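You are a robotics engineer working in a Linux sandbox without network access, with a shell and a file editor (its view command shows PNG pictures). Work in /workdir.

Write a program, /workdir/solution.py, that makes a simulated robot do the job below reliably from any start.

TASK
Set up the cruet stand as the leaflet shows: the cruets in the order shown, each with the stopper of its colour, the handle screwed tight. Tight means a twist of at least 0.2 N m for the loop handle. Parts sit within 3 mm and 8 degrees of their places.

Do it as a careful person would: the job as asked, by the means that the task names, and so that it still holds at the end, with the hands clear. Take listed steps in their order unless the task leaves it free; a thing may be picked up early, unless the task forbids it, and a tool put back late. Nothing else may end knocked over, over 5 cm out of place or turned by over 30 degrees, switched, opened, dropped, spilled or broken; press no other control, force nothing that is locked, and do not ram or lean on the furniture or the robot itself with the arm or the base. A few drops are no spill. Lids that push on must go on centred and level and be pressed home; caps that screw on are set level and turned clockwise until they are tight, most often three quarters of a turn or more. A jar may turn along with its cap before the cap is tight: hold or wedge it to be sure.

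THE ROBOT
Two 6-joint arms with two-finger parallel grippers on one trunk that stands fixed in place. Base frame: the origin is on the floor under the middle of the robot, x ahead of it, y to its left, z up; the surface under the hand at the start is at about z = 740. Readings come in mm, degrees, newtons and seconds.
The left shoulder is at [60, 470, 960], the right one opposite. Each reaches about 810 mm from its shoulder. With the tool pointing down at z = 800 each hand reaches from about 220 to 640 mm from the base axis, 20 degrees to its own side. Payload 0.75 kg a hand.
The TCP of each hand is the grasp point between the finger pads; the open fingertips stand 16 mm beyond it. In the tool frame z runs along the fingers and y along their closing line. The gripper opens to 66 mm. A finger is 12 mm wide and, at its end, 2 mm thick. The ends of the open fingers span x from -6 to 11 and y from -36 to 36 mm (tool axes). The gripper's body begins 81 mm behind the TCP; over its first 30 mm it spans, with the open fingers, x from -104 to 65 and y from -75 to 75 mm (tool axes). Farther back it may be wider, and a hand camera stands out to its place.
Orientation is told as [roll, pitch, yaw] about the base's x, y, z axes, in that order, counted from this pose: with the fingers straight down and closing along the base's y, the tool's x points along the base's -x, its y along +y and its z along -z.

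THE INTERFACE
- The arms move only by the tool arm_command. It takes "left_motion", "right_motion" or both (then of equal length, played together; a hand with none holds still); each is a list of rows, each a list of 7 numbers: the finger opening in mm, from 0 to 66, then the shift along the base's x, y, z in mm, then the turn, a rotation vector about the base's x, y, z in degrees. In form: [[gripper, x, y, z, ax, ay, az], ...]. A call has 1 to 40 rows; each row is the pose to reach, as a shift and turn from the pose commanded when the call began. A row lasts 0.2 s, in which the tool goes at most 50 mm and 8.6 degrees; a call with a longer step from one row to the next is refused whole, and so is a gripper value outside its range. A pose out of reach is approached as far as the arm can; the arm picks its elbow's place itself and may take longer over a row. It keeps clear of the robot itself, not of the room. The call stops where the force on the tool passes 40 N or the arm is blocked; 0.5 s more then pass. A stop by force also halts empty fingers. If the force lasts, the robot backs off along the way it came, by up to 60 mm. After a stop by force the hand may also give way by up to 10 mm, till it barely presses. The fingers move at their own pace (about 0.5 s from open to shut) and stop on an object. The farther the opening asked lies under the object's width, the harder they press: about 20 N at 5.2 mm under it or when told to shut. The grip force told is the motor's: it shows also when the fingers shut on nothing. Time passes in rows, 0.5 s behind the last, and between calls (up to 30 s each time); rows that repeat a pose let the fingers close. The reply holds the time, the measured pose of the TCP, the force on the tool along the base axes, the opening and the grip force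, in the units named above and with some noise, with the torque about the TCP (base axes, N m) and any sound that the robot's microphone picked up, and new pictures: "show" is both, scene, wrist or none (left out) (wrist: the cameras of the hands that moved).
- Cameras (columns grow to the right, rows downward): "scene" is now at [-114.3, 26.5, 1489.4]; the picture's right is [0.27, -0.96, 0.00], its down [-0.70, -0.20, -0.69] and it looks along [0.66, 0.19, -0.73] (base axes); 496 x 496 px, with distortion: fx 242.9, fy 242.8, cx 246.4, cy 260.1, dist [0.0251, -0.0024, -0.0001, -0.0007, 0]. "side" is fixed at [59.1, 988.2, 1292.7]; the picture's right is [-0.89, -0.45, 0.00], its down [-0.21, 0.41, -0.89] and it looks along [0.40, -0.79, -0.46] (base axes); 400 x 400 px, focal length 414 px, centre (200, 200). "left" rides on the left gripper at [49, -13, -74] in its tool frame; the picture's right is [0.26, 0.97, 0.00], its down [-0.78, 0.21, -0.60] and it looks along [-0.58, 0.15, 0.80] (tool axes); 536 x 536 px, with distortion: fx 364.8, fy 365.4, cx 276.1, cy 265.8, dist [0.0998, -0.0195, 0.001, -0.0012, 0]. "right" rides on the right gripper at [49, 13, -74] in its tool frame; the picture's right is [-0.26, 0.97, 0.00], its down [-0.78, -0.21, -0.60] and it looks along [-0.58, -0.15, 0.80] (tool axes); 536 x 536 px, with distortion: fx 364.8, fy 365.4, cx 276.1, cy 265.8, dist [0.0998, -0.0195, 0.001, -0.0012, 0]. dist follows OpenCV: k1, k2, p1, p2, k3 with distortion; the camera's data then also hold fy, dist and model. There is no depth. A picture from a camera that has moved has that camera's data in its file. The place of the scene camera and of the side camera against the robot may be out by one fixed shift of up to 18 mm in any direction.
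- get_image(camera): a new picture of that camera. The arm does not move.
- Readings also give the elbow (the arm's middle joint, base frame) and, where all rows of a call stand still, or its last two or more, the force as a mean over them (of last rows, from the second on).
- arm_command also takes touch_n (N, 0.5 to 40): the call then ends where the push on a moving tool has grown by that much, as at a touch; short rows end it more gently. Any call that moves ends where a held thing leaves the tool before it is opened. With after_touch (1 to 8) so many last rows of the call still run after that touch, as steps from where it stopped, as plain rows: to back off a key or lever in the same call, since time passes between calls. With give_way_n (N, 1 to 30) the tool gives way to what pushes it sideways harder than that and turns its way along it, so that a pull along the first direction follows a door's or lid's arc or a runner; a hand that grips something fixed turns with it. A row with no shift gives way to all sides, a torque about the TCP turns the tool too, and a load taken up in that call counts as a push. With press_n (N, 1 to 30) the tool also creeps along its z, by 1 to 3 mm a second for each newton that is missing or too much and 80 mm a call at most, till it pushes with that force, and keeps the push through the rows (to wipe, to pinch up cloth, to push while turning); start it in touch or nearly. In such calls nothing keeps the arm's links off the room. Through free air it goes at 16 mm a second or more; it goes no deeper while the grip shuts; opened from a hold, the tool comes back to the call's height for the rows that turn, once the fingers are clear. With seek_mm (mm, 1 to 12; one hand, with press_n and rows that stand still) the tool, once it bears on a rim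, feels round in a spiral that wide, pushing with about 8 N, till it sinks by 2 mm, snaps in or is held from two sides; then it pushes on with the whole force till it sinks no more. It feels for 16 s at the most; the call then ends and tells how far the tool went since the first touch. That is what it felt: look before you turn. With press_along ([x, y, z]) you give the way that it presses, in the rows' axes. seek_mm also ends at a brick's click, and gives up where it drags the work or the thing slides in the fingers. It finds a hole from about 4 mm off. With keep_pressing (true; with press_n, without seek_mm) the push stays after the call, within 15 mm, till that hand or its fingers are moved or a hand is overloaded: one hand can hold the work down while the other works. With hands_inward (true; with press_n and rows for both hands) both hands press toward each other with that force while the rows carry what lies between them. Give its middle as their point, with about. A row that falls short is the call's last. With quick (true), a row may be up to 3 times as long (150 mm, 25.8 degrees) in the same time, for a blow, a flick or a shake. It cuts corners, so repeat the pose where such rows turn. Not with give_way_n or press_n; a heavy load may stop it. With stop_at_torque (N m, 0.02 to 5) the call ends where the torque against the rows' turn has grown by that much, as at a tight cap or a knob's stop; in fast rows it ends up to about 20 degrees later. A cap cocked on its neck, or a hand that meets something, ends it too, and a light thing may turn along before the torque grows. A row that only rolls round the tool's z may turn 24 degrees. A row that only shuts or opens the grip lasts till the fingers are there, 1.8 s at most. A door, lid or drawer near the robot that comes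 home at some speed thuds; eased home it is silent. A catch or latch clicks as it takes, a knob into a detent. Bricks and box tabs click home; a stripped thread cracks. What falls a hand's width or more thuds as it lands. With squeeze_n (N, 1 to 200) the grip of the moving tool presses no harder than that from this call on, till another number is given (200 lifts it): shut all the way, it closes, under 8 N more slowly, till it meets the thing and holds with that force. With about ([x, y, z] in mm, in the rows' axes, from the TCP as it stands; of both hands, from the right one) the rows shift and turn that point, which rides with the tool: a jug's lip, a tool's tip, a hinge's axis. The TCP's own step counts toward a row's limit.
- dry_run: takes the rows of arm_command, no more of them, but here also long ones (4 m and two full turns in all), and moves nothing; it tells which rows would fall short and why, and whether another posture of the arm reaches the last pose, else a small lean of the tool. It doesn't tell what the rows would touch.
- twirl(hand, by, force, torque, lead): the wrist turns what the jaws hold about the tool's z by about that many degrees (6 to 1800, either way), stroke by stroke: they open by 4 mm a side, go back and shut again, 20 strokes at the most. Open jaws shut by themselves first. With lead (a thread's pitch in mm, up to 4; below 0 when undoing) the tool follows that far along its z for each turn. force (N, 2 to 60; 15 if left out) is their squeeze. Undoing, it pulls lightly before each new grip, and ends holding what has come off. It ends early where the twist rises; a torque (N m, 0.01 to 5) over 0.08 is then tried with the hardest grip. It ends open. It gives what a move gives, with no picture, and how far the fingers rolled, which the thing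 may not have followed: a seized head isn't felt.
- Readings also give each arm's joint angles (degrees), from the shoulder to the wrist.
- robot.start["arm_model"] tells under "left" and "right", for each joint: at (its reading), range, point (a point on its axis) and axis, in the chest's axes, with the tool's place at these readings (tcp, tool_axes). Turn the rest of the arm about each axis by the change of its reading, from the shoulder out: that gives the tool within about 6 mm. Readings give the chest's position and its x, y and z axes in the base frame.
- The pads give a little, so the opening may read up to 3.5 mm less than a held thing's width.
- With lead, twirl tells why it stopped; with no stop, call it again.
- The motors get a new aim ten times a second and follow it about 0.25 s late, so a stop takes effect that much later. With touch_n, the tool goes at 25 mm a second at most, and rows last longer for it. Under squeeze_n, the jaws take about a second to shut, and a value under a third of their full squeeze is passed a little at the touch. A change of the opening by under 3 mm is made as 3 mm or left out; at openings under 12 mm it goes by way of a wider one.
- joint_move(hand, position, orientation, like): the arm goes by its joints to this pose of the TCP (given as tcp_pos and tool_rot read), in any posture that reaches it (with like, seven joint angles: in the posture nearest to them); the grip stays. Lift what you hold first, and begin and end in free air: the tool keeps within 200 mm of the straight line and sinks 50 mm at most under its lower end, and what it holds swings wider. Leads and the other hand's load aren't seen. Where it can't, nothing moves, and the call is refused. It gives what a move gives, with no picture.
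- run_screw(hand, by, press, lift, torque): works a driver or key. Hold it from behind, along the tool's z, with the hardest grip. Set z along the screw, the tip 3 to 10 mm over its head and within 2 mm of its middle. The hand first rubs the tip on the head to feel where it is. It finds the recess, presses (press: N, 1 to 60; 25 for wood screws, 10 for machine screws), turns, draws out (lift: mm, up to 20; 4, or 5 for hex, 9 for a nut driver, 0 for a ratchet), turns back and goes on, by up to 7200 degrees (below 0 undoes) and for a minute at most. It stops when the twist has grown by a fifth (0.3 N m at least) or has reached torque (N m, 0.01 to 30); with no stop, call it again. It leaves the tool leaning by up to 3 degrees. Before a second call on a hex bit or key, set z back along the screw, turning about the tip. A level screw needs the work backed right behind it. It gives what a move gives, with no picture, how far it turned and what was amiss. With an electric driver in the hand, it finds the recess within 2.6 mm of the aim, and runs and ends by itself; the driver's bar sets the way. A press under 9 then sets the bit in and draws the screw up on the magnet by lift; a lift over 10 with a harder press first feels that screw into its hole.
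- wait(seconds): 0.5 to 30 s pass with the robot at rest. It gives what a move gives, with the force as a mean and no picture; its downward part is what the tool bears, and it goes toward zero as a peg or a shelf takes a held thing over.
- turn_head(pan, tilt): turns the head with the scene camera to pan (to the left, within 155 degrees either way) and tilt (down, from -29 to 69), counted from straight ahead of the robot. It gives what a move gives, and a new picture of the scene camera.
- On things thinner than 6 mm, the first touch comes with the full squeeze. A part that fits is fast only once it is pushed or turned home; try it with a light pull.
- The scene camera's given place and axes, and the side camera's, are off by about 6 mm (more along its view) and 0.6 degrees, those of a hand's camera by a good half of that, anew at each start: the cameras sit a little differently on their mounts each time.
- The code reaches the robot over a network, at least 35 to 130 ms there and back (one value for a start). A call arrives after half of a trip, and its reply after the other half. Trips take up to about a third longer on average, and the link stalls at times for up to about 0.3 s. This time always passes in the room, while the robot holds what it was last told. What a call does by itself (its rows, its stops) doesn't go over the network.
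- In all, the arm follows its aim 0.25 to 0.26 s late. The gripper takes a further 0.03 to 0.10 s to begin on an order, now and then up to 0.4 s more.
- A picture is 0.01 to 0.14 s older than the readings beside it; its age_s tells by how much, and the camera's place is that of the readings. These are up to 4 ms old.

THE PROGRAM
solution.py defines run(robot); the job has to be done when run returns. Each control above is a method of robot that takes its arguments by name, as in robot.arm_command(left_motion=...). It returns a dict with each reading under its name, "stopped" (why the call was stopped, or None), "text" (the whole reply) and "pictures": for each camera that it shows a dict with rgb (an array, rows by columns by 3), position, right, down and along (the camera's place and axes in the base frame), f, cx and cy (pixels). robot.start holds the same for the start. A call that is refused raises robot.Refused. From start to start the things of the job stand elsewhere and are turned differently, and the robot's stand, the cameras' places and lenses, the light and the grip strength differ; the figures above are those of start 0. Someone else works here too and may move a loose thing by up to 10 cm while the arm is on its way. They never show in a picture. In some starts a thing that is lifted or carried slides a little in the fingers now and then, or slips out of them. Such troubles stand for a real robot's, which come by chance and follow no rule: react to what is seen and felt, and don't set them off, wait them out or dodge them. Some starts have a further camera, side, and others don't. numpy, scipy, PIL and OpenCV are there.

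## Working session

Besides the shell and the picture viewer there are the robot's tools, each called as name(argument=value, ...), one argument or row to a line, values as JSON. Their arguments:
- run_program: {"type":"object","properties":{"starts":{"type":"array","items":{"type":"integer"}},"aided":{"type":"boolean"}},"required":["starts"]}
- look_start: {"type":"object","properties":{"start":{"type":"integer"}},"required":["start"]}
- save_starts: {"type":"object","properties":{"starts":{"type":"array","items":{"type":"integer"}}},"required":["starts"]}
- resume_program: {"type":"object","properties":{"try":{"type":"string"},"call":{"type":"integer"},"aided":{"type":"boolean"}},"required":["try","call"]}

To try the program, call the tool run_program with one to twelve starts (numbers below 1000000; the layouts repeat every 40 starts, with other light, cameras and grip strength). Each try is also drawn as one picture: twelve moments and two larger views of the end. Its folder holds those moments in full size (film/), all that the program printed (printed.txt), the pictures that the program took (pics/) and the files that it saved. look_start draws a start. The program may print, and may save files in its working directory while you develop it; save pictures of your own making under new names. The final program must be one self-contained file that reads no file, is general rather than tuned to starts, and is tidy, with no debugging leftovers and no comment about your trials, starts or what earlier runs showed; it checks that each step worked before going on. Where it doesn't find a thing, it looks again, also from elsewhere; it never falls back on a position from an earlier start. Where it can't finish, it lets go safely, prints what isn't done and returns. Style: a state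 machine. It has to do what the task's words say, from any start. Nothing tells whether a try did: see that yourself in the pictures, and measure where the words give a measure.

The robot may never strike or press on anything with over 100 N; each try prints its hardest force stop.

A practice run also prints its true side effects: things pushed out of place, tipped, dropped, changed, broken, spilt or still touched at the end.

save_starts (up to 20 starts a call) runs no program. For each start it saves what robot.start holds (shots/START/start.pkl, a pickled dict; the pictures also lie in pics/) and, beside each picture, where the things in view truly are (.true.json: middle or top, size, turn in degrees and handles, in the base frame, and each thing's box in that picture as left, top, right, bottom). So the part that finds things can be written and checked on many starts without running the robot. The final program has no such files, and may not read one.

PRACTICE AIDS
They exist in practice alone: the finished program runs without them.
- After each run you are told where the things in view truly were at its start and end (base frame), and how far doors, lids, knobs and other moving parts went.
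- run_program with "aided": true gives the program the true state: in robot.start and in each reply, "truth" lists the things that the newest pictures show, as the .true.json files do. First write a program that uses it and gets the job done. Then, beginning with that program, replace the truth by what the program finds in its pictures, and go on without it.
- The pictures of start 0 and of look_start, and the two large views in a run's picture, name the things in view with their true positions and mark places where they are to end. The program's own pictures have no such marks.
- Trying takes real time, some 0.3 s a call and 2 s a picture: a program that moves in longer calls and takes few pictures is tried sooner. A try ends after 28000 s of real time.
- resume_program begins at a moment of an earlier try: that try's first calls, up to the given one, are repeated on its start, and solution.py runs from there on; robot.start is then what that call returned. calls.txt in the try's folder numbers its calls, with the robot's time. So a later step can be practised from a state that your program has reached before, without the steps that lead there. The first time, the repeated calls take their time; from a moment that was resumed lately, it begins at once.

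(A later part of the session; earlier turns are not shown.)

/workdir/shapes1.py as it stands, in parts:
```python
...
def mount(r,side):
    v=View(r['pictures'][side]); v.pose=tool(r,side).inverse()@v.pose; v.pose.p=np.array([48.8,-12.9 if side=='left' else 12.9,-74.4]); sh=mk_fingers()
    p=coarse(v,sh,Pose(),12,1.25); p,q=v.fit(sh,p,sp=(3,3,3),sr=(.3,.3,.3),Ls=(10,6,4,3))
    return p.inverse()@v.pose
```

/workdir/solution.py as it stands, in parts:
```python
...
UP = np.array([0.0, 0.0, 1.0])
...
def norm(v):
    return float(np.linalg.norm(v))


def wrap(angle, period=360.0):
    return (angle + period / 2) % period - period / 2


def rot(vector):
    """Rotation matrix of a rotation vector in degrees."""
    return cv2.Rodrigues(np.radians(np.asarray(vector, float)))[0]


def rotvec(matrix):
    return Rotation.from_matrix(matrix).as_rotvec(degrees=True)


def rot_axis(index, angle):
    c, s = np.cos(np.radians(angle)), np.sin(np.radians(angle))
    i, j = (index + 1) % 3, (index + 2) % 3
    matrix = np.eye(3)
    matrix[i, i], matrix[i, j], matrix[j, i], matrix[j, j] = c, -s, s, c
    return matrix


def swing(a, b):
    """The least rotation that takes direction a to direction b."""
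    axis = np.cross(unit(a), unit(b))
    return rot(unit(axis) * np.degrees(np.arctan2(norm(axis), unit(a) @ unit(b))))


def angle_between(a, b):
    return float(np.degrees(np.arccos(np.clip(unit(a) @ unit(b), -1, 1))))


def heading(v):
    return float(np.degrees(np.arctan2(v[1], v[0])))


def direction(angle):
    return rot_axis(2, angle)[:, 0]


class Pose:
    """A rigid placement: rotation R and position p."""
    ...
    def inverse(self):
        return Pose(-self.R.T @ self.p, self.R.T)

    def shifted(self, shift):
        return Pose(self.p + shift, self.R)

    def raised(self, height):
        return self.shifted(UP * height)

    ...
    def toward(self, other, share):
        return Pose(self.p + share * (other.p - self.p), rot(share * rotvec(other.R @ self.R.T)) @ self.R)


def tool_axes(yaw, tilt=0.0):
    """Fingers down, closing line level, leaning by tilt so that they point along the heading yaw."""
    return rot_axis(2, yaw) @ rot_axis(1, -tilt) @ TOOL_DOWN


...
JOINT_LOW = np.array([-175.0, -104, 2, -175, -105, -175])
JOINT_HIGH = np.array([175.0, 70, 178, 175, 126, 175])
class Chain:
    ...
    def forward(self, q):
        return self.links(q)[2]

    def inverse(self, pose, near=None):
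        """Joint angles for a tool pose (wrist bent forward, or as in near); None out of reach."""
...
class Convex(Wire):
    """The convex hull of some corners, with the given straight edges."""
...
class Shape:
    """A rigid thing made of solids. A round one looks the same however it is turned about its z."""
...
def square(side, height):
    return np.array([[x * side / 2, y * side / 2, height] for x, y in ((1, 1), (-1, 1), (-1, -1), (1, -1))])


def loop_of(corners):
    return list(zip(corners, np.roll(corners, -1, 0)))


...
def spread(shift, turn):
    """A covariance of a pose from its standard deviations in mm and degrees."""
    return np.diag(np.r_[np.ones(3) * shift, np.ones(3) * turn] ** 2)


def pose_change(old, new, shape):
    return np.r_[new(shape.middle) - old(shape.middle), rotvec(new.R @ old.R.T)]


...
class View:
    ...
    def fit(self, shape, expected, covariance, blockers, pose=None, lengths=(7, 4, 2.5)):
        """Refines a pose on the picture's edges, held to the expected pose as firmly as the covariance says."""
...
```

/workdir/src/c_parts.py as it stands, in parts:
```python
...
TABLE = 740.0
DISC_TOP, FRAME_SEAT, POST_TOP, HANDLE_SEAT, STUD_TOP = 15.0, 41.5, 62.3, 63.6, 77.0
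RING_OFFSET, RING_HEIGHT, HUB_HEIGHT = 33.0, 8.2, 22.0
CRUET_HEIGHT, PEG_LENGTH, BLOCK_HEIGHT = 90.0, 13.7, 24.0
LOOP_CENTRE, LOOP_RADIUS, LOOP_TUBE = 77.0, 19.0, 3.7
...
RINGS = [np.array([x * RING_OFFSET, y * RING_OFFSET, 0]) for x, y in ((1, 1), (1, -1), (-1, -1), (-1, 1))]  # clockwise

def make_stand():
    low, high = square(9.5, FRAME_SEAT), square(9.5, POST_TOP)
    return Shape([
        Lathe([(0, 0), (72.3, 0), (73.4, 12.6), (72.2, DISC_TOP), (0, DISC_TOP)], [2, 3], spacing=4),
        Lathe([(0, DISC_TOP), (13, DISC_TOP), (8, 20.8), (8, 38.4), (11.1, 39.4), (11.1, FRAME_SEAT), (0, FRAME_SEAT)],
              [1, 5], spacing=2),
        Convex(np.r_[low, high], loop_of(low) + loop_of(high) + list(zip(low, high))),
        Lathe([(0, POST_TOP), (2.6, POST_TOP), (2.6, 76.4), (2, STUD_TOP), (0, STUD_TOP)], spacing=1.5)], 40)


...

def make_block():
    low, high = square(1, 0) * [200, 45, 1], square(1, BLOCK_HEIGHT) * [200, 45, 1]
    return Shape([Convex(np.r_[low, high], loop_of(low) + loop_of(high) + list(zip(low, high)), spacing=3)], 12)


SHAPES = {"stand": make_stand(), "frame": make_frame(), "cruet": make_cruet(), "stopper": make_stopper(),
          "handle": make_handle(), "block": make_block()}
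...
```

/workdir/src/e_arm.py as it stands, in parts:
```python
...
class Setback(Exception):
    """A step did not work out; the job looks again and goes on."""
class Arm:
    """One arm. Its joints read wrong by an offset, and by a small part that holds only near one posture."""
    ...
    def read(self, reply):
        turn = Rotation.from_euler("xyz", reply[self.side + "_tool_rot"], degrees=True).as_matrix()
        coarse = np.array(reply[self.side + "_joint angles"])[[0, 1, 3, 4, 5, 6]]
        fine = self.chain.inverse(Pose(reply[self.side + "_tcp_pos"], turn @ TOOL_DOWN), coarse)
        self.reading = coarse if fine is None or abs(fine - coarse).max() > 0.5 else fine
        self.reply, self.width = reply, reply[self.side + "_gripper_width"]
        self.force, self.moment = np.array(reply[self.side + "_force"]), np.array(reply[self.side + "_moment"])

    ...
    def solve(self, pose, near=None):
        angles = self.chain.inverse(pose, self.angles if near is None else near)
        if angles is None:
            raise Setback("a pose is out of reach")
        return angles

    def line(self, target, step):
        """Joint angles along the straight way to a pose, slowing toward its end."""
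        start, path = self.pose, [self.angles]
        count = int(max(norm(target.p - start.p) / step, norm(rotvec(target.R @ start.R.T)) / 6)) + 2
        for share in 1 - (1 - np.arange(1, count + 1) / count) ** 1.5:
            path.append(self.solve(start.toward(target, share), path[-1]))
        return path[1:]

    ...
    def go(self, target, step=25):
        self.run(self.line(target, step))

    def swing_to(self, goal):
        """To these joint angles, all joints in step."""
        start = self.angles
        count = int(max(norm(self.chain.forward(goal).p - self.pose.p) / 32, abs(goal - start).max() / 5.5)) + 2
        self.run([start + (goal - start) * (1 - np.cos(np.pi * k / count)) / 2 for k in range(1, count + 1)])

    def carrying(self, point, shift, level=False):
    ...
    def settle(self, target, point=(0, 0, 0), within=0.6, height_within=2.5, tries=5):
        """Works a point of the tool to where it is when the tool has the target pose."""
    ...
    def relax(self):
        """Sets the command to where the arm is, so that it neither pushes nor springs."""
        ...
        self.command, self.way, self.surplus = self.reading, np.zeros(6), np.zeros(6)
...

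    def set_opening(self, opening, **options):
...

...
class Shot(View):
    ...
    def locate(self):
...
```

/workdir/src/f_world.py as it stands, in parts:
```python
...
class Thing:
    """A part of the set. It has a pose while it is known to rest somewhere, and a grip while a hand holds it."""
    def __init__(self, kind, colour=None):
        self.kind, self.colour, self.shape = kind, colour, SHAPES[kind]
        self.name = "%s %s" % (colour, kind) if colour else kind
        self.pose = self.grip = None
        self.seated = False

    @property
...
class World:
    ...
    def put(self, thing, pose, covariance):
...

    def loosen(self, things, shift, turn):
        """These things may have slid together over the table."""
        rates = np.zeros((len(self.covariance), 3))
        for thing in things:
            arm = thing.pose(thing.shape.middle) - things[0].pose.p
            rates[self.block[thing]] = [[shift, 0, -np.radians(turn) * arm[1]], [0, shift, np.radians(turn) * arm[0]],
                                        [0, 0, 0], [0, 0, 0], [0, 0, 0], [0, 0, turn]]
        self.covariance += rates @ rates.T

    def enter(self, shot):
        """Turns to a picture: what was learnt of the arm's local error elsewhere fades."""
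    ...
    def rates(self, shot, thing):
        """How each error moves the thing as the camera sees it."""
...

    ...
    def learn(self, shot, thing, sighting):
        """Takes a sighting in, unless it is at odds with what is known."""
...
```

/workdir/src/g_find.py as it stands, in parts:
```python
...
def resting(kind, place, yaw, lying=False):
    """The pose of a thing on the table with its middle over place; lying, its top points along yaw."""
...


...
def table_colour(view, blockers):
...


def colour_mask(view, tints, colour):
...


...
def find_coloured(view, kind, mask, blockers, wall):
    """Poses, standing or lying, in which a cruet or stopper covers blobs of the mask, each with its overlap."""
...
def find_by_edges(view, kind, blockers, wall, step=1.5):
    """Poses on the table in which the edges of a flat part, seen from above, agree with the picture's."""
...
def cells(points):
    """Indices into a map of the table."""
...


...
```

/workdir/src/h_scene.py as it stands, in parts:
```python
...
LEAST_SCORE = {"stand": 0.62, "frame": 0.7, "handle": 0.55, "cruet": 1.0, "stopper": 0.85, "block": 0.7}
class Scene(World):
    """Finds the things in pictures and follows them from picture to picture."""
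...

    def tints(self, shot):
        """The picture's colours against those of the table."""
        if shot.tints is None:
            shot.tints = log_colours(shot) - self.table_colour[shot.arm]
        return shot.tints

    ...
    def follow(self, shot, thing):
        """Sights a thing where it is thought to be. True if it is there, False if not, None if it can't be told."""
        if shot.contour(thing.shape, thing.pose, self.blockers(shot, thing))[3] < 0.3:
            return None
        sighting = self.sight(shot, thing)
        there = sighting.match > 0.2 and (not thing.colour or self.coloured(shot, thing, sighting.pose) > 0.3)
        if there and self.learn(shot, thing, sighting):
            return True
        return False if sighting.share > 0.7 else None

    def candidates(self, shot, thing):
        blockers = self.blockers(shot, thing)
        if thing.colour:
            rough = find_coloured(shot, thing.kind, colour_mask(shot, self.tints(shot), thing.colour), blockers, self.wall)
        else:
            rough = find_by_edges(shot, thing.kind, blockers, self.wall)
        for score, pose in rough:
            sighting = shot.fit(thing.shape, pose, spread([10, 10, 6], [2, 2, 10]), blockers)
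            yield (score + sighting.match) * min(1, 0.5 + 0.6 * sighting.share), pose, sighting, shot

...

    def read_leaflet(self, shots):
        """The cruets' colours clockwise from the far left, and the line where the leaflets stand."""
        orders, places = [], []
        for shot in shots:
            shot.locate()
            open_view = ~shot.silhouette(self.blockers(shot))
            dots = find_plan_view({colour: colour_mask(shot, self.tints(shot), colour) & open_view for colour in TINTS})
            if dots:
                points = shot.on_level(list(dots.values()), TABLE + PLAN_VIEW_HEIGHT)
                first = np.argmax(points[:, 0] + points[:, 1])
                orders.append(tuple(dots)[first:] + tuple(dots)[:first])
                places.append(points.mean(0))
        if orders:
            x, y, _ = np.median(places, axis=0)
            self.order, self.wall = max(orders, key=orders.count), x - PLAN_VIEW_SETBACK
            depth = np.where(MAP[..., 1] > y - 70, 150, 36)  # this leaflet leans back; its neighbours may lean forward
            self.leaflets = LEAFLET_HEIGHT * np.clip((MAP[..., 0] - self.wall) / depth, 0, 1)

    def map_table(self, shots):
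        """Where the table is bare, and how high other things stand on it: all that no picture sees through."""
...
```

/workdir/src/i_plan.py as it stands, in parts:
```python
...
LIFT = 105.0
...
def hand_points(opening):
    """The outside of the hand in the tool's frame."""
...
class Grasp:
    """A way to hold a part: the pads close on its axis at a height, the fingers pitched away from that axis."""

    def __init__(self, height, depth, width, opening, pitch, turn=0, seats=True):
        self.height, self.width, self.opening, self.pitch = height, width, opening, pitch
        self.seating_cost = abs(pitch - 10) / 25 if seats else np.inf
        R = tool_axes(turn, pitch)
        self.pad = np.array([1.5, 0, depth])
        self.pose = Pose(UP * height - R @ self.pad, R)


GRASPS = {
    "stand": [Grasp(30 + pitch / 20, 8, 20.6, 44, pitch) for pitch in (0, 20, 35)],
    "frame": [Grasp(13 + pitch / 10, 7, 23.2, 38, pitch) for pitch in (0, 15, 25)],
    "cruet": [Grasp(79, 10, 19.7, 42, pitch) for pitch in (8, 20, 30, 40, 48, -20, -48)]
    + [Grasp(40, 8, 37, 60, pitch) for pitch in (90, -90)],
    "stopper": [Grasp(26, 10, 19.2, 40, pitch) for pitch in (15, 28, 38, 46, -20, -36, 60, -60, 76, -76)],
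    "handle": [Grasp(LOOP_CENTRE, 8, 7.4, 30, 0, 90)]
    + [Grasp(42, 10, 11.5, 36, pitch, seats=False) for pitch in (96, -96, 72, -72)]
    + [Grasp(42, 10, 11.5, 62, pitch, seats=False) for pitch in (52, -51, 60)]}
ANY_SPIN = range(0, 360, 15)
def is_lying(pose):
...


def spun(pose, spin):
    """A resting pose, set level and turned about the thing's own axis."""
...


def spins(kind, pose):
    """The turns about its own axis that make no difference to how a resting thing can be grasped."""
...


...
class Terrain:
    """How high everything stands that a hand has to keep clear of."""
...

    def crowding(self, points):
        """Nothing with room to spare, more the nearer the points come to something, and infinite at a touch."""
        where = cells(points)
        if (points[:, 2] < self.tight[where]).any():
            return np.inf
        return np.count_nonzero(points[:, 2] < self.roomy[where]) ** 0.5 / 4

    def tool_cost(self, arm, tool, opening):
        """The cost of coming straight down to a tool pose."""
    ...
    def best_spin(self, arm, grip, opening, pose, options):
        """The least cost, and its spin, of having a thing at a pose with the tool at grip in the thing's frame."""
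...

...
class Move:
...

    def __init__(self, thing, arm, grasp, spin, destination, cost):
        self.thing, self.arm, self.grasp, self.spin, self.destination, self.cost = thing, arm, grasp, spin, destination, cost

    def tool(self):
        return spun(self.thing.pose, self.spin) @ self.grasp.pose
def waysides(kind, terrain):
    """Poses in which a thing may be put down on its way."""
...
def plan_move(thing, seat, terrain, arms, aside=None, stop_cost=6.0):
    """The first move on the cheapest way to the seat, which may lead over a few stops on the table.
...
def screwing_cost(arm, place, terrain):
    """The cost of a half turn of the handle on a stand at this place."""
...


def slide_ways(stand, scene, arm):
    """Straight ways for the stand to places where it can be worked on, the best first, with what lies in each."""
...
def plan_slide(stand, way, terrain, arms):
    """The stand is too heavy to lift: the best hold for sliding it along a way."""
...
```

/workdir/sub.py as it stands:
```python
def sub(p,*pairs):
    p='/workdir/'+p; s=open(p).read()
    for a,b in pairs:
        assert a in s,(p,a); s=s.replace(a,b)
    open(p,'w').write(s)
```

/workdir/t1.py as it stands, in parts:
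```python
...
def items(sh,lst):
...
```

View /workdir/v/a.jpg

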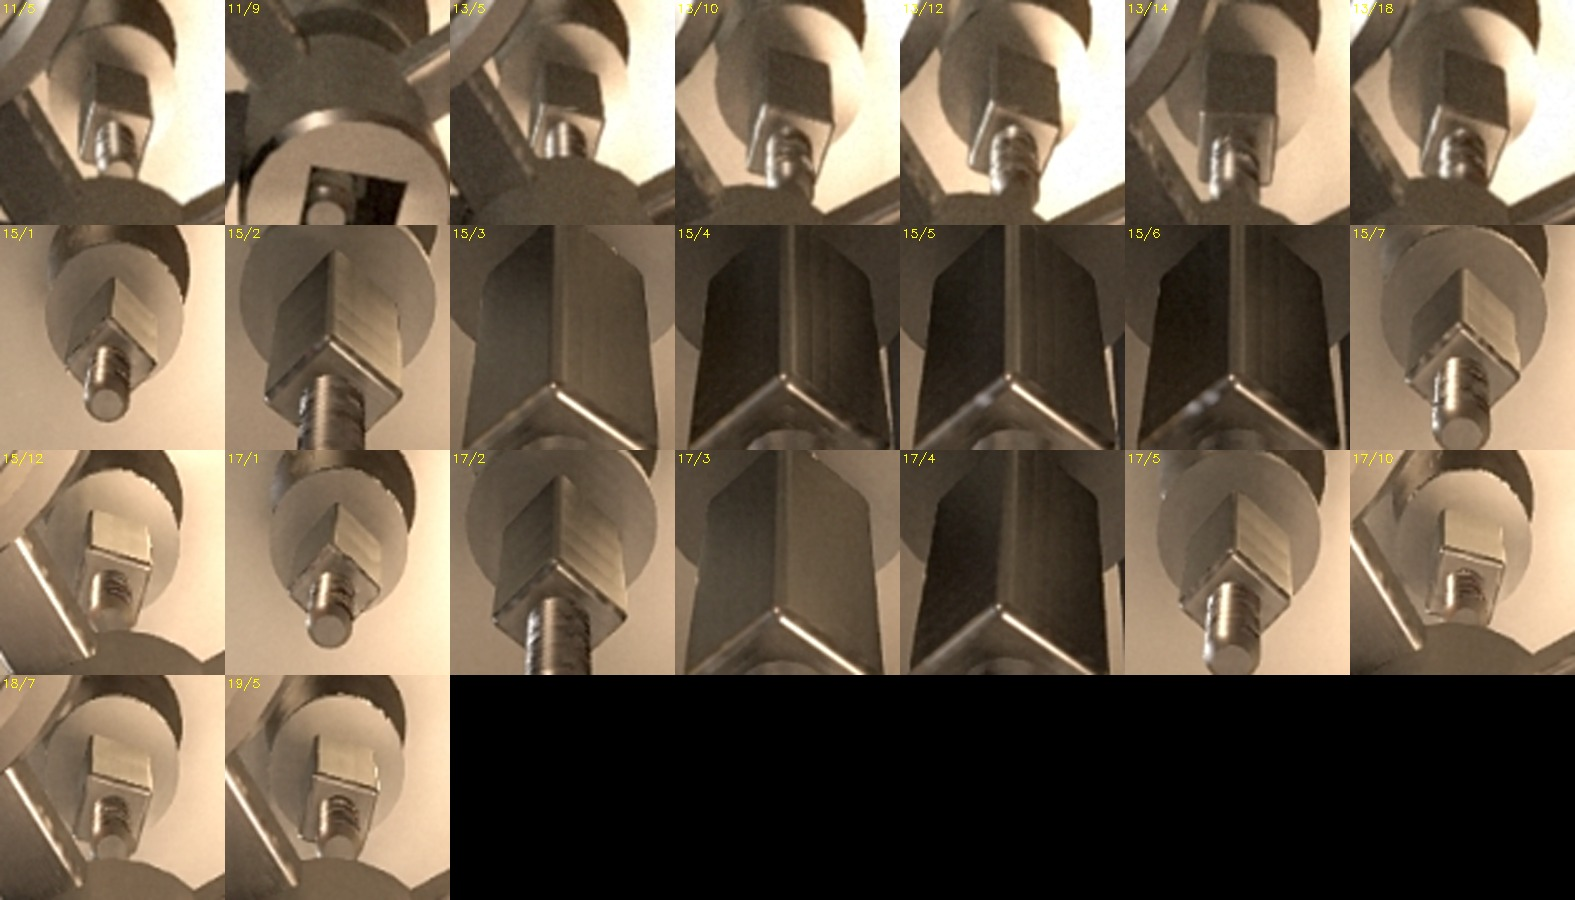

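```bash
cd /workdir && python3 - <<'E'
from sub import sub
sub('src/c_parts.py',('''def make_stand():
    low, high = square(9.5, FRAME_SEAT), square(9.5, POST_TOP)
    return Shape([''','''def make_box(low, high, spacing):
    return Convex(np.r_[low, high], loop_of(low) + loop_of(high) + list(zip(low, high)), spacing)


POST = make_box(square(9.5, FRAME_SEAT), square(9.5, POST_TOP), 1.0)


def make_stand(*post):
    return Shape([*post,'''),
('''        Convex(np.r_[low, high], loop_of(low) + loop_of(high) + list(zip(low, high))),
''',''),
('''def make_block():
    low, high = square(1, 0) * [200, 45, 1], square(1, BLOCK_HEIGHT) * [200, 45, 1]
    return Shape([Convex(np.r_[low, high], loop_of(low) + loop_of(high) + list(zip(low, high)), spacing=3)], 12)
''','''def make_block():
    return Shape([make_box(square(1, 0) * [200, 45, 1], square(1, BLOCK_HEIGHT) * [200, 45, 1], 3.0)], 12)
'''))
sub('src/i_plan.py',('''turn=0, seats=True):''','''seats=True, across=False):'''),
('''        R = tool_axes(turn, pitch)
        self.pad = np.array([1.5, 0, depth])
''','''        R = tool_axes(90 * across, pitch)
        self.pad = np.array([0 if across else 1.5, 0, depth])
'''),('Grasp(LOOP_CENTRE, 8, 7.4, 30, 0, 90)','Grasp(LOOP_CENTRE, 8, 7.4, 30, 0, across=True)'),
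('for pitch in (96, -96, 72, -72)]','for pitch in (96, -96, 72, -72, 120, -120, -138)]'))
sub('src/f_world.py',('''        self.seated = False
''','''        self.seated, self.false_places = False, []
'''))
s=open('src/h_scene.py').read()
a=s.index('    def candidates'); b=s.index('    def read_leaflet')
s=s[:a]+'''    def follow_held(self, shot):
        """Sees how the held thing sits in the fingers: it may slide along the pads and turn between them."""
        thing, tool = shot.arm.held, shot.tool
        expected, blockers = tool @ thing.grip, self.blockers(shot, thing)
        pads, middle = tool([0, 0, 9]), expected(thing.shape.middle)
        ways = np.array([np.r_[2 * tool.R[:, 0], 0, 0, 0], np.r_[2 * tool.R[:, 2], 0, 0, 0], np.r_[0, 0, 0, 3 * expected.axis],
                         4 * np.r_[np.radians(np.cross(tool.R[:, 1], middle - pads)), tool.R[:, 1]]])
        best, doubt = None, ways.T @ ways + spread(0.5, 1.0)
        for slide, turn in itertools.product((0, 4, 8), (0, -8, 8, -16, 16, -25, 25)):
            guess = expected.turned(rot(turn * tool.R[:, 1]), pads).raised(-slide)
            sighting = shot.fit(thing.shape, guess, doubt, blockers)
            if not best or sighting.match > best.match + 0.04:
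                best = sighting
            if slide == turn == 0 and (sighting.match > 0.33 or sighting.share < 0.3):
                break
        self.note("held", thing, best.match, best.share, pose_change(expected, best.pose, thing.shape))
        if best.match > 0.2:
            thing.grip = tool.inverse() @ best.pose

    def candidates(self, shot, thing):
        blockers = self.blockers(shot, thing)
        if thing.colour:
            rough = find_coloured(shot, thing.kind, colour_mask(shot, self.tints(shot), thing.colour), blockers, self.wall)
        else:
            rough = find_by_edges(shot, thing.kind, blockers, self.wall)
        for score, pose in rough:
            sighting = shot.fit(SHAPES[thing.kind], pose, spread([10, 10, 6], [2, 2, 10]), blockers)
            score = (score + sighting.match) * min(1, 0.5 + 0.6 * sighting.share) - 0.06 * bool(thing.colour and is_lying(pose))
            score -= 0.15 * sum(norm(pose(thing.shape.middle) - place) < 25 for place in thing.false_places)
            yield score, pose, sighting, shot

    def best_candidate(self, thing, shots):
        found = [candidate for shot in shots for candidate in self.candidates(shot, thing)]
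        return max((each for each in found if each[0] > LEAST_SCORE[thing.kind]), key=lambda each: each[0], default=None)

    def rest(self, thing, pose, shift, turn):
        lean = 2.5 if is_lying(pose) else 0.3
        self.put(thing, pose, spread([shift, shift, lean], [lean, lean, turn]))

    def find(self, thing, shots):
        """Looks for a thing all over these pictures."""
        for shot in shots:
            shot.locate()
        found = self.best_candidate(thing, shots)
        self.note("find", thing, found and (found[0], found[1].p, is_lying(found[1])))
        if found:
            _, pose, sighting, first = found
            thing.shape, thing.seated = SHAPES[thing.kind], False
            self.rest(thing, pose, 30, 20)
            self.enter(first)
            self.learn(first, thing, sighting)
            for shot in shots:
                if shot is not first:
                    self.enter(shot)
                    self.follow(shot, thing)
        return bool(found)

    def check_stance(self, shot, thing):
        """From close by it is plain whether a cruet or stopper stands or lies."""
        found = self.best_candidate(thing, [shot])
        if found and found[2].share > 0.7 and angle_between(found[1].axis, thing.pose.axis) > 35:
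            self.find(thing, [shot])

    def observe(self, shot):
        """Brings all that the picture shows up to date. A loose thing that is plainly gone from its place is lost."""
        self.enter(shot)
        if shot.arm.held:
            self.follow_held(shot)
        near = [thing for thing in self.things if thing.pose and norm(thing.middle - shot.pose.p) < 380]
        near.sort(key=lambda thing: norm(thing.middle - shot.pose.p) - thing.shape.area ** 0.5)
        for thing in [thing for thing in near if self.follow(shot, thing) is False]:
            if norm(thing.middle - shot.pose.p) > 300:
                continue
            self.note("missed", thing, self.last)
            self.loosen(self.assembly() if thing in self.assembly() else [thing], 5, 5)
            if self.follow(shot, thing) is False and not thing.seated and not self.find(thing, [shot]):
                self.note("lost", thing, self.last)
                thing.false_places.append(thing.middle)
                thing.pose = None

    def assembly(self):
        return [thing for thing in sorted(self.things, key=lambda thing: thing.kind != "stand")
                if thing.pose and (thing.seated or thing.kind == "stand")]

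    def post_yaw(self, shot, stand):
        """How the stand's square post is turned, within a quarter turn."""
        post, blockers = Shape([POST], 52), self.blockers(shot)
        sightings = [shot.fit(post, Pose(stand.pose.p, rot_axis(2, yaw)), spread(0.4, [0.2, 0.2, 5]), blockers, lengths=(3, 2))
                     for yaw in range(0, 90, 10)]
        return heading(max(sightings, key=lambda sighting: sighting.match).pose.R[:, 0])

    def give_post(self, stand, yaw):
        index = self.block[stand][5]
        self.covariance[index], self.covariance[:, index] = 0, 0
        self.covariance[index, index] = 3.0 ** 2
        stand.shape, stand.pose = make_stand(POST), stand.pose.turned(rot_axis(2, yaw - heading(stand.pose.R[:, 0])))

'''+s[b:]
s=s.replace('''        if there and self.learn''','''        self.last = (sighting.match, sighting.share, there, pose_change(thing.pose, sighting.pose, thing.shape))
        if there and self.learn''')
s=s.replace('''    def tints(self''','''    def note(self, *words):
        pass

    def tints(self''')
open('src/h_scene.py','w').write(s)
E
cat > src/j_job.py <<'E'


# ---------------------------------------------------------------- the job, a state machine

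STEPS = ("frame", "cruet", "stopper", "handle")
ENTRY = {"frame": STUD_TOP - FRAME_SEAT, "cruet": FRAME_SEAT + RING_HEIGHT - DISC_TOP, "stopper": PEG_LENGTH,
         "handle": STUD_TOP - HANDLE_SEAT}  # how far over its seat a part first meets the stand
THREAD = 3.6  # how far over its seat the handle rests on the thread
LOOKOUTS = [(330, 70, -15, -15), (420, 130, -15, 5), (390, 200, -5, -25), (430, 320, 15, -10), (380, 400, -15, -25)]
TIGHT = 0.35
MOST_SETBACKS, MOST_SURVEYS, MOST_MOVES = 25, 8, 90


class Job:
    """Each state is a method that returns the next state."""

    def __init__(self, robot):
        self.arms = [Arm(robot, "left"), Arm(robot, "right")]
        self.stand, self.frame, self.handle, self.block = (Thing(kind) for kind in ("stand", "frame", "handle", "block"))
        self.cruets, self.stoppers = ({colour: Thing(kind, colour) for colour in TINTS} for kind in ("cruet", "stopper"))
        self.scene = Scene(self.arms, [*self.cruets.values(), self.stand, self.frame, self.block, *self.stoppers.values(), self.handle])
        self.arm, self.move, self.shots = None, None, []
        self.first_ring, self.unchecked, self.tight = 45.0, [self.handle, *self.stoppers.values()], False
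        self.setbacks = self.surveys = self.moves = 0

    def run(self):
        state = self.survey
        while state:
            try:
                state = self.step(state)
            except Setback as setback:
                print("Setback:", setback)
                self.setbacks += 1
                state = self.recover if self.setbacks <= MOST_SETBACKS else self.finish

    def step(self, state):
        return state()

    # ------------------------------------------------------------ helpers

    def seat(self, thing, base=None):
        """Where a part belongs, going by the parts under it, or on a stand at base."""
        stand = base or self.stand.pose
        floor = stand.p[2]
        if thing.kind in ("frame", "handle"):
            height = FRAME_SEAT if thing is self.frame else HANDLE_SEAT
            return Pose([*stand([0, 0, POST_TOP + 8])[:2], floor + height], spun(stand, 0).R)
        frame = self.frame.pose if self.frame.seated else stand
        first = np.argmax([frame.R @ ring @ direction(self.first_ring) for ring in RINGS])
        place = frame(RINGS[(first + self.scene.order.index(thing.colour)) % 4])
        if thing.kind == "cruet":
            return Pose([*place[:2], floor + DISC_TOP])
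        cruet = self.cruets[thing.colour]
        mouth = cruet.pose([0, 0, CRUET_HEIGHT]) if cruet.seated else [*place[:2], floor + DISC_TOP + CRUET_HEIGHT]
        return Pose(mouth - PEG_LENGTH * UP)

    def sits(self, thing, pose, within):
        miss = pose.p - self.seat(thing).p
        return norm(miss[:2]) < 4 and miss[2] < within + THREAD * (thing is self.handle) and angle_between(pose.axis, UP) < 8

    def look(self):
        shot = self.arm.take_picture()
        self.scene.observe(shot)
        return shot

    def use(self, arm):
        """Parks the other arm, out to its own side."""
        for other in self.arms:
            park = Pose([370, -440 * other.chain.sign, 1020], tool_axes(0))
            if other is not arm and norm(other.pose.p - park.p) > 70:
                other.opening = 66.0
                self.travel(other, park)
        self.arm = arm

    def travel(self, arm, tool):
        """Swings to a tool pose, rising and drawing back on the way as far as needed."""
        start, goal = arm.angles, arm.chain.inverse(tool)
        if goal is None:
            raise Setback("a pose is out of reach")
        if self.scene.clutter is None:
            return arm.run(arm.arc(goal))
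        terrain, points = Terrain(self.scene), hand_points(66)
        if arm.held:
            points = np.r_[points, arm.held.grip(np.concatenate(arm.held.shape.pieces))[::3]]
        best, least = None, np.inf
        for rise, back in itertools.product((0, 25, 50, 80, 120), (0, 30, 70)):
            path = arm.arc(goal, np.array([-back, 0, rise]))
            if path and (rise + back) / 60 < least:
                cost = (rise + back) / 60 + max(terrain.crowding(arm.chain.forward(q)(points), 1e3) for q in path[1:-1])
                best, least = (path, cost) if cost < least else (best, least)
        if least > 1e3:
            raise Setback("there is no free way for the %s arm" % arm.side)
        arm.run(best)

    def rise(self, height):
        """Straight up to this height of the hand, or as near as the arm reaches."""
        for z in np.arange(height, self.arm.pose.p[2] + 5, -10):
            tool = Pose([*self.arm.pose.p[:2], z], self.arm.pose.R)
            if self.arm.chain.inverse(tool.raised(8)) is not None:
                return self.arm.go(tool, 15)

    def press_down(self, tool, arrived):
        """Down toward a tool pose until it has arrived or bears on something."""
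        for touch in (10, 14):
            before = self.arm.pose.p[2]
            stopped = self.arm.follow(self.arm.line(tool, 2.5), touch_n=touch)
            self.check_hold()
            if not stopped or arrived() or before - self.arm.pose.p[2] < 1:
                break

    def check_hold(self):
        if self.arm.held and self.arm.width < self.move.grasp.width / 3:
            raise Setback("the %s slipped out of the fingers" % self.arm.held.name)

    def release(self, pose):
        """Lets the held thing go at this pose, and looks at it from above."""
        arm, thing = self.arm, self.arm.held
        arm.relax()
        arm.set_opening(self.move.grasp.opening)
        arm.held, height = None, arm.pose.p[2]
        self.scene.rest(thing, pose, 2, 4)
        self.scene.loosen([thing], 0, 0, 1.5 * thing.seated)
        self.rise(height + 45)
        arm.opening = 66.0
        arm.set_opening(66.0)
        self.look()
        self.rise(height + LIFT)

    # ------------------------------------------------------------ states

    def survey(self):
        """Looks over the table with both hands, from other places each time, for all that is missing."""
        scene, shots = self.scene, []
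        if self.surveys == MOST_SURVEYS:
            return self.finish
        shift, turn = [(0, 0, 0), (-20, 40, -20), (20, -10, -30)][self.surveys % 3], (0, 25, -20)[self.surveys % 3]
        self.surveys += 1
        for arm in self.arms:
            self.use(arm)
            arm.opening, mirror = 66.0, -arm.chain.sign
            for x, y, yaw, tilt in LOOKOUTS:
                self.travel(arm, Pose(np.add([x, y, 1000], shift) * [1, mirror, 1], tool_axes((yaw + turn) * mirror, tilt)))
                shots.append(arm.take_picture())
            if arm not in scene.table_colour:
                scene.table_colour[arm] = np.median([table_colour(shot, scene.blockers(shot)) for shot in shots[-5:]], axis=0)
        for shot in shots:
            scene.observe(shot)
        for thing in scene.things:
            if thing is self.block and not scene.order:
                scene.read_leaflet(shots)
            if not thing.pose:
                scene.find(thing, shots)
        self.shots += shots
        if not scene.order or not all(thing.pose for thing in scene.parts):
            return self.survey
        if scene.clutter is None:
            scene.map_table(self.shots)
        self.shots = []
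        return self.choose

    def choose(self):
        """Picks the next thing to do: the first of the leaflet's steps that isn't done."""
        scene = self.scene
        if not all(thing.pose for thing in scene.parts):
            return self.survey
        waiting = [thing for kind in STEPS for thing in scene.parts if thing.kind == kind and not thing.seated]
        if not waiting:
            return self.inspect
        self.moves += 1
        if self.moves > MOST_MOVES:
            return self.finish
        worker = min(self.arms, key=lambda arm: norm(arm.chain.shoulder - self.frame.middle))
        if not self.frame.seated and screwing_cost(worker, self.stand.pose.p, Terrain(scene, scene.parts)) > 2.5:
            self.move = self.make_way(worker)
        elif not self.frame.seated and self.stand.shape is SHAPES["stand"]:
            self.use(worker)
            return self.study_post
        else:
            step = sorted((thing for thing in waiting if thing.kind == waiting[0].kind), key=lambda thing: norm(thing.middle - self.stand.middle))
            moves = (plan_move(thing, self.seat(thing), Terrain(scene, [thing]), self.arms) for thing in step)
            self.move = (self.frame.seated and self.clear_ahead()) or next(filter(None, moves), None)
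        if not self.move:
            raise Setback("no way to grasp the %s was found" % waiting[0].name)
        return self.approach

    def make_way(self, worker):
        """The slide of the stand into good reach, or first the move of a thing that lies in its way."""
        for _, way, blocking in slide_ways(self.stand, self.scene, worker)[:10]:
            move = plan_slide(self.stand, way, Terrain(self.scene, [self.stand] + blocking), self.arms)
            if move and blocking:
                thing, swept = blocking[0], [(self.stand.shape, Pose(point)) for point in way]
                move = plan_move(thing, self.seat(thing, move.destination), Terrain(self.scene, [thing]), self.arms,
                                 Terrain(self.scene, [thing], swept))
            if move:
                return move
        return None

    def clear_ahead(self):
        """The move of a thing that would be hard to get at once the cruets are on the stand."""
        while self.unchecked:
            thing = self.unchecked.pop()
            later = [each for each in (*self.cruets.values(), *self.stoppers.values()) if each is not thing]
            now = Terrain(self.scene, [thing])
            loaded = Terrain(self.scene, [thing] + later, [(each.shape, self.seat(each)) for each in later])
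            then = plan_move(thing, self.seat(thing), loaded, self.arms)
            if not then or then.cost > 12:
                move = plan_move(thing, self.seat(thing), now, self.arms, Terrain(self.scene, [thing], [(each.shape, self.seat(each)) for each in later]))
                if move and (not then or move.cost < then.cost - 2):
                    return move
        return None

    def study_post(self):
        """Looks at the square post from several sides until two views agree on how it is turned."""
        stand, arm, yaws = self.stand, self.arm, []
        terrain, over = Terrain(self.scene, [stand]), GRASPS["stand"][0].pose.raised(50)
        costs, arm.opening = {spin: terrain.tool_cost(arm, spun(stand.pose, spin) @ over, 66) for spin in ANY_SPIN}, 66.0
        for _ in range(4):
            spin = min(costs, key=costs.get)
            if costs[spin] == np.inf:
                break
            costs = {other: cost + 3 * (abs(wrap(other - spin)) < 40) for other, cost in costs.items()}
            for height in (60, 0):
                (arm.go if height == 0 else functools.partial(self.travel, arm))((spun(stand.pose, spin) @ over).raised(height))
                before, shot = stand.middle, self.look()
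                if not stand.pose or norm(stand.middle - before) > 20:
                    return self.withdraw
            yaw = self.scene.post_yaw(shot, stand)
            self.rise(arm.pose.p[2] + 60)
            agreeing = [other for other, _ in yaws if abs(wrap(other - yaw, 90)) < 7]
            yaws.append((yaw, shot))
            self.scene.note("post", yaw)
            if agreeing:
                self.scene.give_post(stand, yaw + wrap(agreeing[0] - yaw, 90) / 2)
                for _, shot in yaws:
                    self.scene.enter(shot)
                    self.scene.follow(shot, stand)
                return self.choose
        raise Setback("the post could not be made out")

    def approach(self):
        """Brings the open fingers round the thing, looking on the way down whether it is still there."""
        move, thing, arm = self.move, self.move.thing, self.move.arm
        self.use(arm)
        planned, arm.opening = move.tool(), 66.0

        def still_there():
            shot = self.look()
            if thing.pose and thing.colour and arm.pose.p[2] > planned.p[2] + 60:
                self.scene.check_stance(shot, thing)
            return thing.pose and norm(move.tool().p - planned.p) < 20 and norm(rotvec(move.tool().R @ planned.R.T)) < 20

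        self.travel(arm, planned.raised(LIFT))
        if not still_there():
            return self.choose
        arm.go(move.tool().raised(40))
        if not still_there() or Terrain(self.scene, [thing]).crowding(move.tool()(hand_points(move.grasp.opening))) == np.inf:
            return self.withdraw
        planned, arm.opening = move.tool(), move.grasp.opening
        arm.go(planned.raised(28), 6)
        arm.settle(planned.raised(26), within=1.2, height_within=6)
        stopped = arm.follow(arm.line(planned, 4), touch_n=16)
        if stopped and arm.pose.p[2] > planned.p[2] + 5:
            raise Setback("the fingers met something over the %s" % thing.name)
        arm.settle(planned, within=1.0, height_within=1.5)
        if not still_there() or norm(move.tool().p - planned.p) > 7:
            return self.withdraw
        arm.settle(move.tool(), within=1.0, height_within=1.5)
        return self.grip

    def withdraw(self):
        self.rise(TABLE + 190)
        return self.choose

    def grip(self):
        arm, thing, grasp = self.arm, self.move.thing, self.move.grasp
        held = spun(thing.pose, self.move.spin)
        self.scene.note("grip", thing, arm.pose.inverse()(self.move.tool().p), rotvec(arm.pose.R @ self.move.tool().R.T))
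        arm.set_opening(0)
        if abs(arm.width - grasp.width) > 3:
            width = arm.width
            arm.set_opening(grasp.opening)
            raise Setback("the fingers closed to %.1f mm on the %s" % (width, thing.name))
        grip = arm.pose.inverse() @ held
        pads = grip([0, 0, grasp.height])
        thing.grip = grip.turned(swing(grip.axis, grip.axis * [1, 0, 1]), pads).shifted([0, -pads[1], 0])
        arm.held, thing.pose, thing.seated = thing, None, False
        if thing is self.stand:
            return self.slide
        height = arm.pose.p[2]
        self.rise(height + 40)
        self.check_hold()
        self.look()
        self.rise(height + LIFT)
        return self.carry

    def slide(self):
        """Slides the stand over the table. It trails behind the command, so the hand goes on until it is there."""
        arm, stand, goal = self.arm, self.stand, self.move.destination.p
        aim = arm.pose.raised(3)
        for _ in range(4):
            miss = (goal - (arm.pose @ stand.grip).p) * [1, 1, 0]
            if norm(miss) < 6:
                break
            start, aim = aim, aim.shifted(miss)
            count = int(norm(miss) / 5) + 2
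            arm.run([arm.solve(start.toward(aim, k / count)) for k in range(1, count + 1)])
        arm.relax()
        self.look()
        pose = arm.pose @ stand.grip
        stand.shape = SHAPES["stand"]
        self.release(Pose([*pose.p[:2], TABLE]))
        return self.choose

    def carry(self):
        """Takes the held thing over its seat or its stop, or to another stop if the hand can't get there."""
        arm, thing, move = self.arm, self.arm.held, self.move
        self.check_hold()
        terrain, hold = Terrain(self.scene), (arm, thing.grip.inverse(), move.grasp.opening)
        cost = np.inf
        if move.destination:
            if terrain.free[cells(move.destination(thing.shape.middle))] > 20:
                cost, move.spin = terrain.best_spin(*hold, move.destination, spins(thing.kind, move.destination))
        elif self.stand.pose and move.tries < 3:
            cost, move.spin = terrain.best_spin(*hold, self.seat(thing), self.seat_spins(thing))
        if cost == np.inf:
            stops = [(*terrain.best_spin(*hold, stop, spins(thing.kind, stop)), stop) for stop in waysides(thing.kind, terrain)]
            cost, move.spin, move.destination = min(stops, key=lambda each: each[0] + 3 * is_lying(each[2]), default=(np.inf, 0, None))
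            if cost == np.inf:
                raise Setback("there is no place for the %s" % thing.name)
        self.travel(arm, self.tool_over(LIFT))
        return self.set_down if move.destination else self.insert

    def seat_spins(self, thing):
        """The handle goes on with the wrist wound back for a stroke."""
        if thing is not self.handle:
            return seat_spins(thing.kind)
        ahead = heading(self.stand.pose.p - self.arm.chain.shoulder) - heading(self.stand.pose.R[:, 0])
        return [ahead - turn for turn in (0, 20)]

    def tool_over(self, height):
        """The tool pose that has the held thing so high over where it is going."""
        thing = self.arm.held
        return spun(self.move.destination or self.seat(thing), self.move.spin).raised(height) @ thing.grip.inverse()

    def height_left(self):
        thing = self.arm.held
        return (self.arm.pose @ thing.grip).p[2] - (self.move.destination or self.seat(thing)).p[2]

    def set_down(self):
        arm, thing = self.arm, self.arm.held
        arm.go(self.tool_over(35))
        self.look()
        arm.go(self.tool_over(10), 8)
        arm.settle(self.tool_over(8), within=3, height_within=4)
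        self.press_down(self.tool_over(-4), lambda: self.height_left() < 1.5)
        if self.height_left() > 5:
            raise Setback("the %s met something over the table" % thing.name)
        pose = arm.pose @ thing.grip
        lying = is_lying(pose)
        self.release(resting(thing.kind, pose(thing.shape.middle), heading(pose.axis if lying else pose.R[:, 0]), lying))
        return self.choose

    def insert(self):
        """Lines the held part up with its seat by sight, lowers it and presses it home."""
        arm, thing = self.arm, self.arm.held
        entry, depth = ENTRY[thing.kind], THREAD * (thing is self.handle)
        self.move.tries += 1
        for height in (entry + 35, entry + 10):
            before = self.seat(thing).p
            arm.go(self.tool_over(height), 15)
            self.check_hold()
            self.look()
            if not self.stand.pose or norm(self.seat(thing).p - before) > 20:
                raise Setback("the stand is not where it was")
        arm.settle(self.tool_over(entry + 8), thing.grip.p, height_within=4)
        arm.go(self.tool_over(entry + 4), 4)
        arm.settle(self.tool_over(entry + 3), thing.grip.p)
        self.scene.note("entry", thing, (arm.pose @ thing.grip).p - self.seat(thing).p)
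        self.press_down(self.tool_over(depth - 6), lambda: self.height_left() < depth + 3)
        self.scene.note("down", thing, self.height_left())
        arm.follow([arm.angles] * 8, press_n=8, press_along=[0, 0, -1])
        self.scene.note("pressed", thing, self.height_left())
        if self.height_left() > depth + 3.5:
            arm.follow([arm.angles] * 4, press_n=8, seek_mm=3, press_along=[0, 0, -1])
            self.scene.note("sought", thing, self.height_left())
        self.check_hold()
        self.scene.loosen(self.scene.assembly(), 1, 1)
        self.look()
        pose = arm.pose @ thing.grip
        self.scene.note("in", thing, pose.p - self.seat(thing).p, angle_between(pose.axis, UP))
        if not self.sits(thing, pose, 2.5):
            raise Setback("the %s did not go home" % thing.name)
        if thing is self.handle:
            return self.screw
        thing.seated = True
        self.release(spun(Pose([*pose.p[:2], self.seat(thing).p[2]], pose.R), 0))
        thing.seated = bool(thing.pose) and self.sits(thing, thing.pose, 2.5)
        if thing is self.frame and thing.seated:
            self.first_ring = heading(self.seat(self.cruets[self.scene.order[0]]).p - thing.pose.p)
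        return self.choose

    def screw(self):
        """Turns the handle clockwise, a half turn and a new grip at a time, until the twist stops the wrist."""
        arm, handle, turned = self.arm, self.handle, 0.0
        for _ in range(14):
            start = arm.angles
            stopped = arm.follow(arm.roll(180, 5), stop_at_torque=TIGHT - 0.05)
            stroke = abs(arm.angles - start)[5]
            turned += stroke
            self.check_hold()
            self.scene.note("stroke", stroke, stopped, arm.moment, arm.pose.p)
            if stopped:
                break
            arm.set_opening(62)
            arm.run(arm.roll(-stroke if stroke > 180 else -180, 8))
            handle.grip, arm.held = None, None
            self.scene.loosen(self.scene.assembly(), 1.5, 2)
            self.look()
            pose = Pose(self.seat(handle).raised(max(THREAD - turned / 360, 0)).p, arm.pose.R @ self.move.grasp.pose.R.T)
            tool = spun(pose, 0) @ self.move.grasp.pose
            arm.settle(tool, within=1.0, height_within=2)
            arm.set_opening(0)
            handle.grip, arm.held = arm.pose.inverse() @ spun(pose, 0), handle
        for _ in range(2):
            start = arm.angles
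            stopped = arm.follow(arm.roll(30, 1.5), stop_at_torque=TIGHT)
            self.scene.note("tighten", abs(arm.angles - start)[5], stopped, arm.moment)
        self.tight = bool(stopped) and turned > 720
        handle.seated = True
        self.scene.loosen(self.scene.assembly(), 2, 8)
        self.release(spun(Pose(self.seat(handle).p, (arm.pose @ handle.grip).R), 0))
        return self.choose

    def inspect(self):
        """Looks the finished stand over once more."""
        return self.finish

    def recover(self):
        """After a setback: up and away, and on with the held thing or with a fresh look."""
        arm = self.arm
        arm.relax()
        arm.follow([arm.angles] * 3)
        if arm.held is self.stand:
            self.release(Pose([*(arm.pose @ self.stand.grip).p[:2], TABLE]))
        elif arm.held and arm.width < self.move.grasp.width / 3:
            arm.held = None
        elif not arm.held and arm.opening == 0:
            arm.set_opening(self.move.grasp.opening)
        self.rise(max(TABLE + 190, min(arm.pose.p[2] + 70, 990)))
        self.scene.loosen(self.scene.assembly(), 2, 2)
        if not arm.held:
            arm.set_opening(66.0)
        if self.scene.clutter is not None:
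            self.look()
        return self.carry if arm.held else self.choose if self.scene.clutter is not None else self.survey

    def finish(self):
        undone = [thing.name for thing in self.scene.parts if thing is not self.stand and not thing.seated]
        print("Not in place: " + ", ".join(undone) if undone else "Done." if self.tight else "The handle is not tight.")
        with contextlib.suppress(Setback):
            self.use(None)


def run(robot):
    Job(robot).run()
E
python3 - <<'E'
from sub import sub
sub('src/e_arm.py',('''    def swing_to(self, goal):
        """To these joint angles, all joints in step."""
        start = self.angles
        count = int(max(norm(self.chain.forward(goal).p - self.pose.p) / 32, abs(goal - start).max() / 5.5)) + 2
        self.run([start + (goal - start) * (1 - np.cos(np.pi * k / count)) / 2 for k in range(1, count + 1)])
''','''    def arc(self, goal, bulge=np.zeros(3)):
        """Joint angles on the way to these, all joints in step, with the middle shifted by bulge. None out of reach."""
        start, path = self.angles, []
        count = int(max((norm(self.chain.forward(goal).p - self.pose.p) + 2 * norm(bulge)) / 32, abs(goal - start).max() / 5.5)) + 3
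        for phase in np.pi * np.arange(1, count + 1) / count:
            angles = start + (goal - start) * (1 - np.cos(phase)) / 2
            if bulge.any():
                angles = self.chain.inverse(self.chain.forward(angles).shifted(bulge * np.sin(phase)), angles)
                if angles is None or angles[4] < 12 or (angles < JOINT_LOW + 4).any() or (angles > JOINT_HIGH - 4).any():
                    return None
            path.append(angles)
        return path

    def roll(self, angle, step):
        """Joint angles that turn the tool clockwise about its own axis by the last joint alone."""
        shares = np.linspace(0, 1, int(abs(angle) / step) + 1)[1:]
        return [self.angles + [0, 0, 0, 0, 0, self.chain.sign * angle * share] for share in shares]
'''))
sub('src/f_world.py',('def loosen(self, things, shift, turn):','def loosen(self, things, shift, turn, height=0.0):'),
('''        self.covariance += rates @ rates.T
''','''            self.covariance[self.block[thing][2], self.block[thing][2]] += height ** 2
        self.covariance += rates @ rates.T
'''))
sub('src/i_plan.py',('''    def crowding(self, points):
        """Nothing with room to spare, more the nearer the points come to something, and infinite at a touch."""
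        where = cells(points)
        if (points[:, 2] < self.tight[where]).any():
            return np.inf
''','''    def crowding(self, points, touch=np.inf):
        """Nothing with room to spare, and more the nearer the points come to something."""
        where = cells(points)
        if (points[:, 2] < self.tight[where]).any():
            return touch
'''),('''destination, cost

''','''destination, cost
        self.tries = 0

'''))
E
cat > dev.py <<'E'


import pickle, time, traceback
np.set_printoptions(suppress=True,precision=1,linewidth=200)
TN={'stand':'cruet stand','frame':'ring frame','handle':'loop handle','block':'drilled stopper block'}
def fmt(x):
    if isinstance(x,Thing): return x.name
    if isinstance(x,(float,np.floating)): return '%.2f'%x
    if isinstance(x,tuple): return '('+' '.join(map(fmt,x))+')'
    return str(x)[:70]
class Tap:
    def __init__(s,robot): s.robot=robot; s.start=robot.start; s.Refused=robot.Refused; s.n=0; s.pics=0; s.clock=0; s.calls=[]; s.truth={t['name']:t for t in robot.start.get('truth',[])}
    def __getattr__(s,n):
        def f(**k):
            r=getattr(s.robot,n)(**k); s.n+=1; s.pics+=len(r.get('pictures') or {}); s.clock=r['clock']
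            s.truth.update({t['name']:t for t in r.get('truth',[])})
            s.calls.append((n,k,{a:b for a,b in r.items() if a not in('pictures',)}))
            return r
        return f
def run(robot):
    tap=Tap(robot); out=open('trace.txt','w'); views=[]; t0=time.time()
    def say(*a): print('%d/%d'%(tap.n,tap.pics),*map(fmt,a),file=out,flush=True)
    def tr(t):
        x=tap.truth.get(TN.get(t.kind,t.name)); return x and 'T%s y%s t%s z%s'%([int(v) for v in x['centre'][:2]],int(x['yaw']),x['tilt'],int(x['foot_top_z'][0]))
    class J(Job):
        def step(s,state):
            m=s.move; s.name=state.__name__
            if s.name=='approach': say('== MOVE',m.thing,m.arm.side,m.grasp.pitch,m.spin,'cost',m.cost,'from',m.thing.middle,'lying' if is_lying(m.thing.pose) else '','to',m.destination and m.destination.p,m.destination and is_lying(m.destination),tr(m.thing))
            elif s.name!='choose': say('--',s.name,tr(m.thing) if m else '')
            try: return state()
            except Setback as e: say('!! SETBACK',e); raise
            finally:
                if s.name in('insert','set_down','slide','screw'): say('   after',tr(m.thing),m.thing.pose and m.thing.middle,m.thing.seated,'stand',tr(s.stand),s.stand.pose and (s.stand.pose.p,heading(s.stand.pose.R[:,0])))
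    job=J(tap); job.scene.note=lambda *a:say('  ',*a); say('mounts',*[(a.mount.p,a.mount_match) for a in job.arms])
    take=Arm.take_picture
    def take_picture(arm):
        shot=take(arm); shot.index=tap.n; shot.cam={k:v for k,v in arm.reply['pictures'][arm.side].items() if k!='rgb'}; return shot
    Arm.take_picture=take_picture
    obs=job.scene.observe
    def observe(shot):
        obs(shot); P=lambda p:(p.p,p.R); h=shot.arm.held
        views.append(dict(n=shot.index,tag=job.name,side=shot.arm.side,pic=shot.cam,q=shot.reading,mount=P(shot.arm.mount),table=job.scene.table_colour[shot.arm],cam=P(shot.pose),tool=P(shot.tool),w=shot.width,held=h and h.name,truth=dict(tap.truth),
            poses={t.name:P(t.pose or shot.tool@t.grip) for t in job.scene.things if t.pose or t is h}))
    job.scene.observe=observe
    try: job.run()
    except Exception: traceback.print_exc(); say(traceback.format_exc()[-300:])
    finally:
        sc=job.scene; pickle.dump(dict(views=views,calls=tap.calls,maps=(sc.clutter,sc.on_table,sc.leaflets,sc.wall)),open('log.pkl','wb'))
        print('calls',tap.n,'pics',tap.pics,'clock',round(tap.clock),'real',round(time.time()-t0),'moves',job.moves,'surveys',job.surveys)
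E
./build.sh dev.py && python3 -c "import ast;ast.parse(open('solution.py').read())" && wc -l solution.py && python3 -m pyflakes solution.py 2>&1 | head; df -h /workdir | tail -1; du -sh runs
```

```text
1857 solution.py
python3.13: No module named pyflakes
/dev/vda        252G  2.8G   79G   4% /
600M	runs
```

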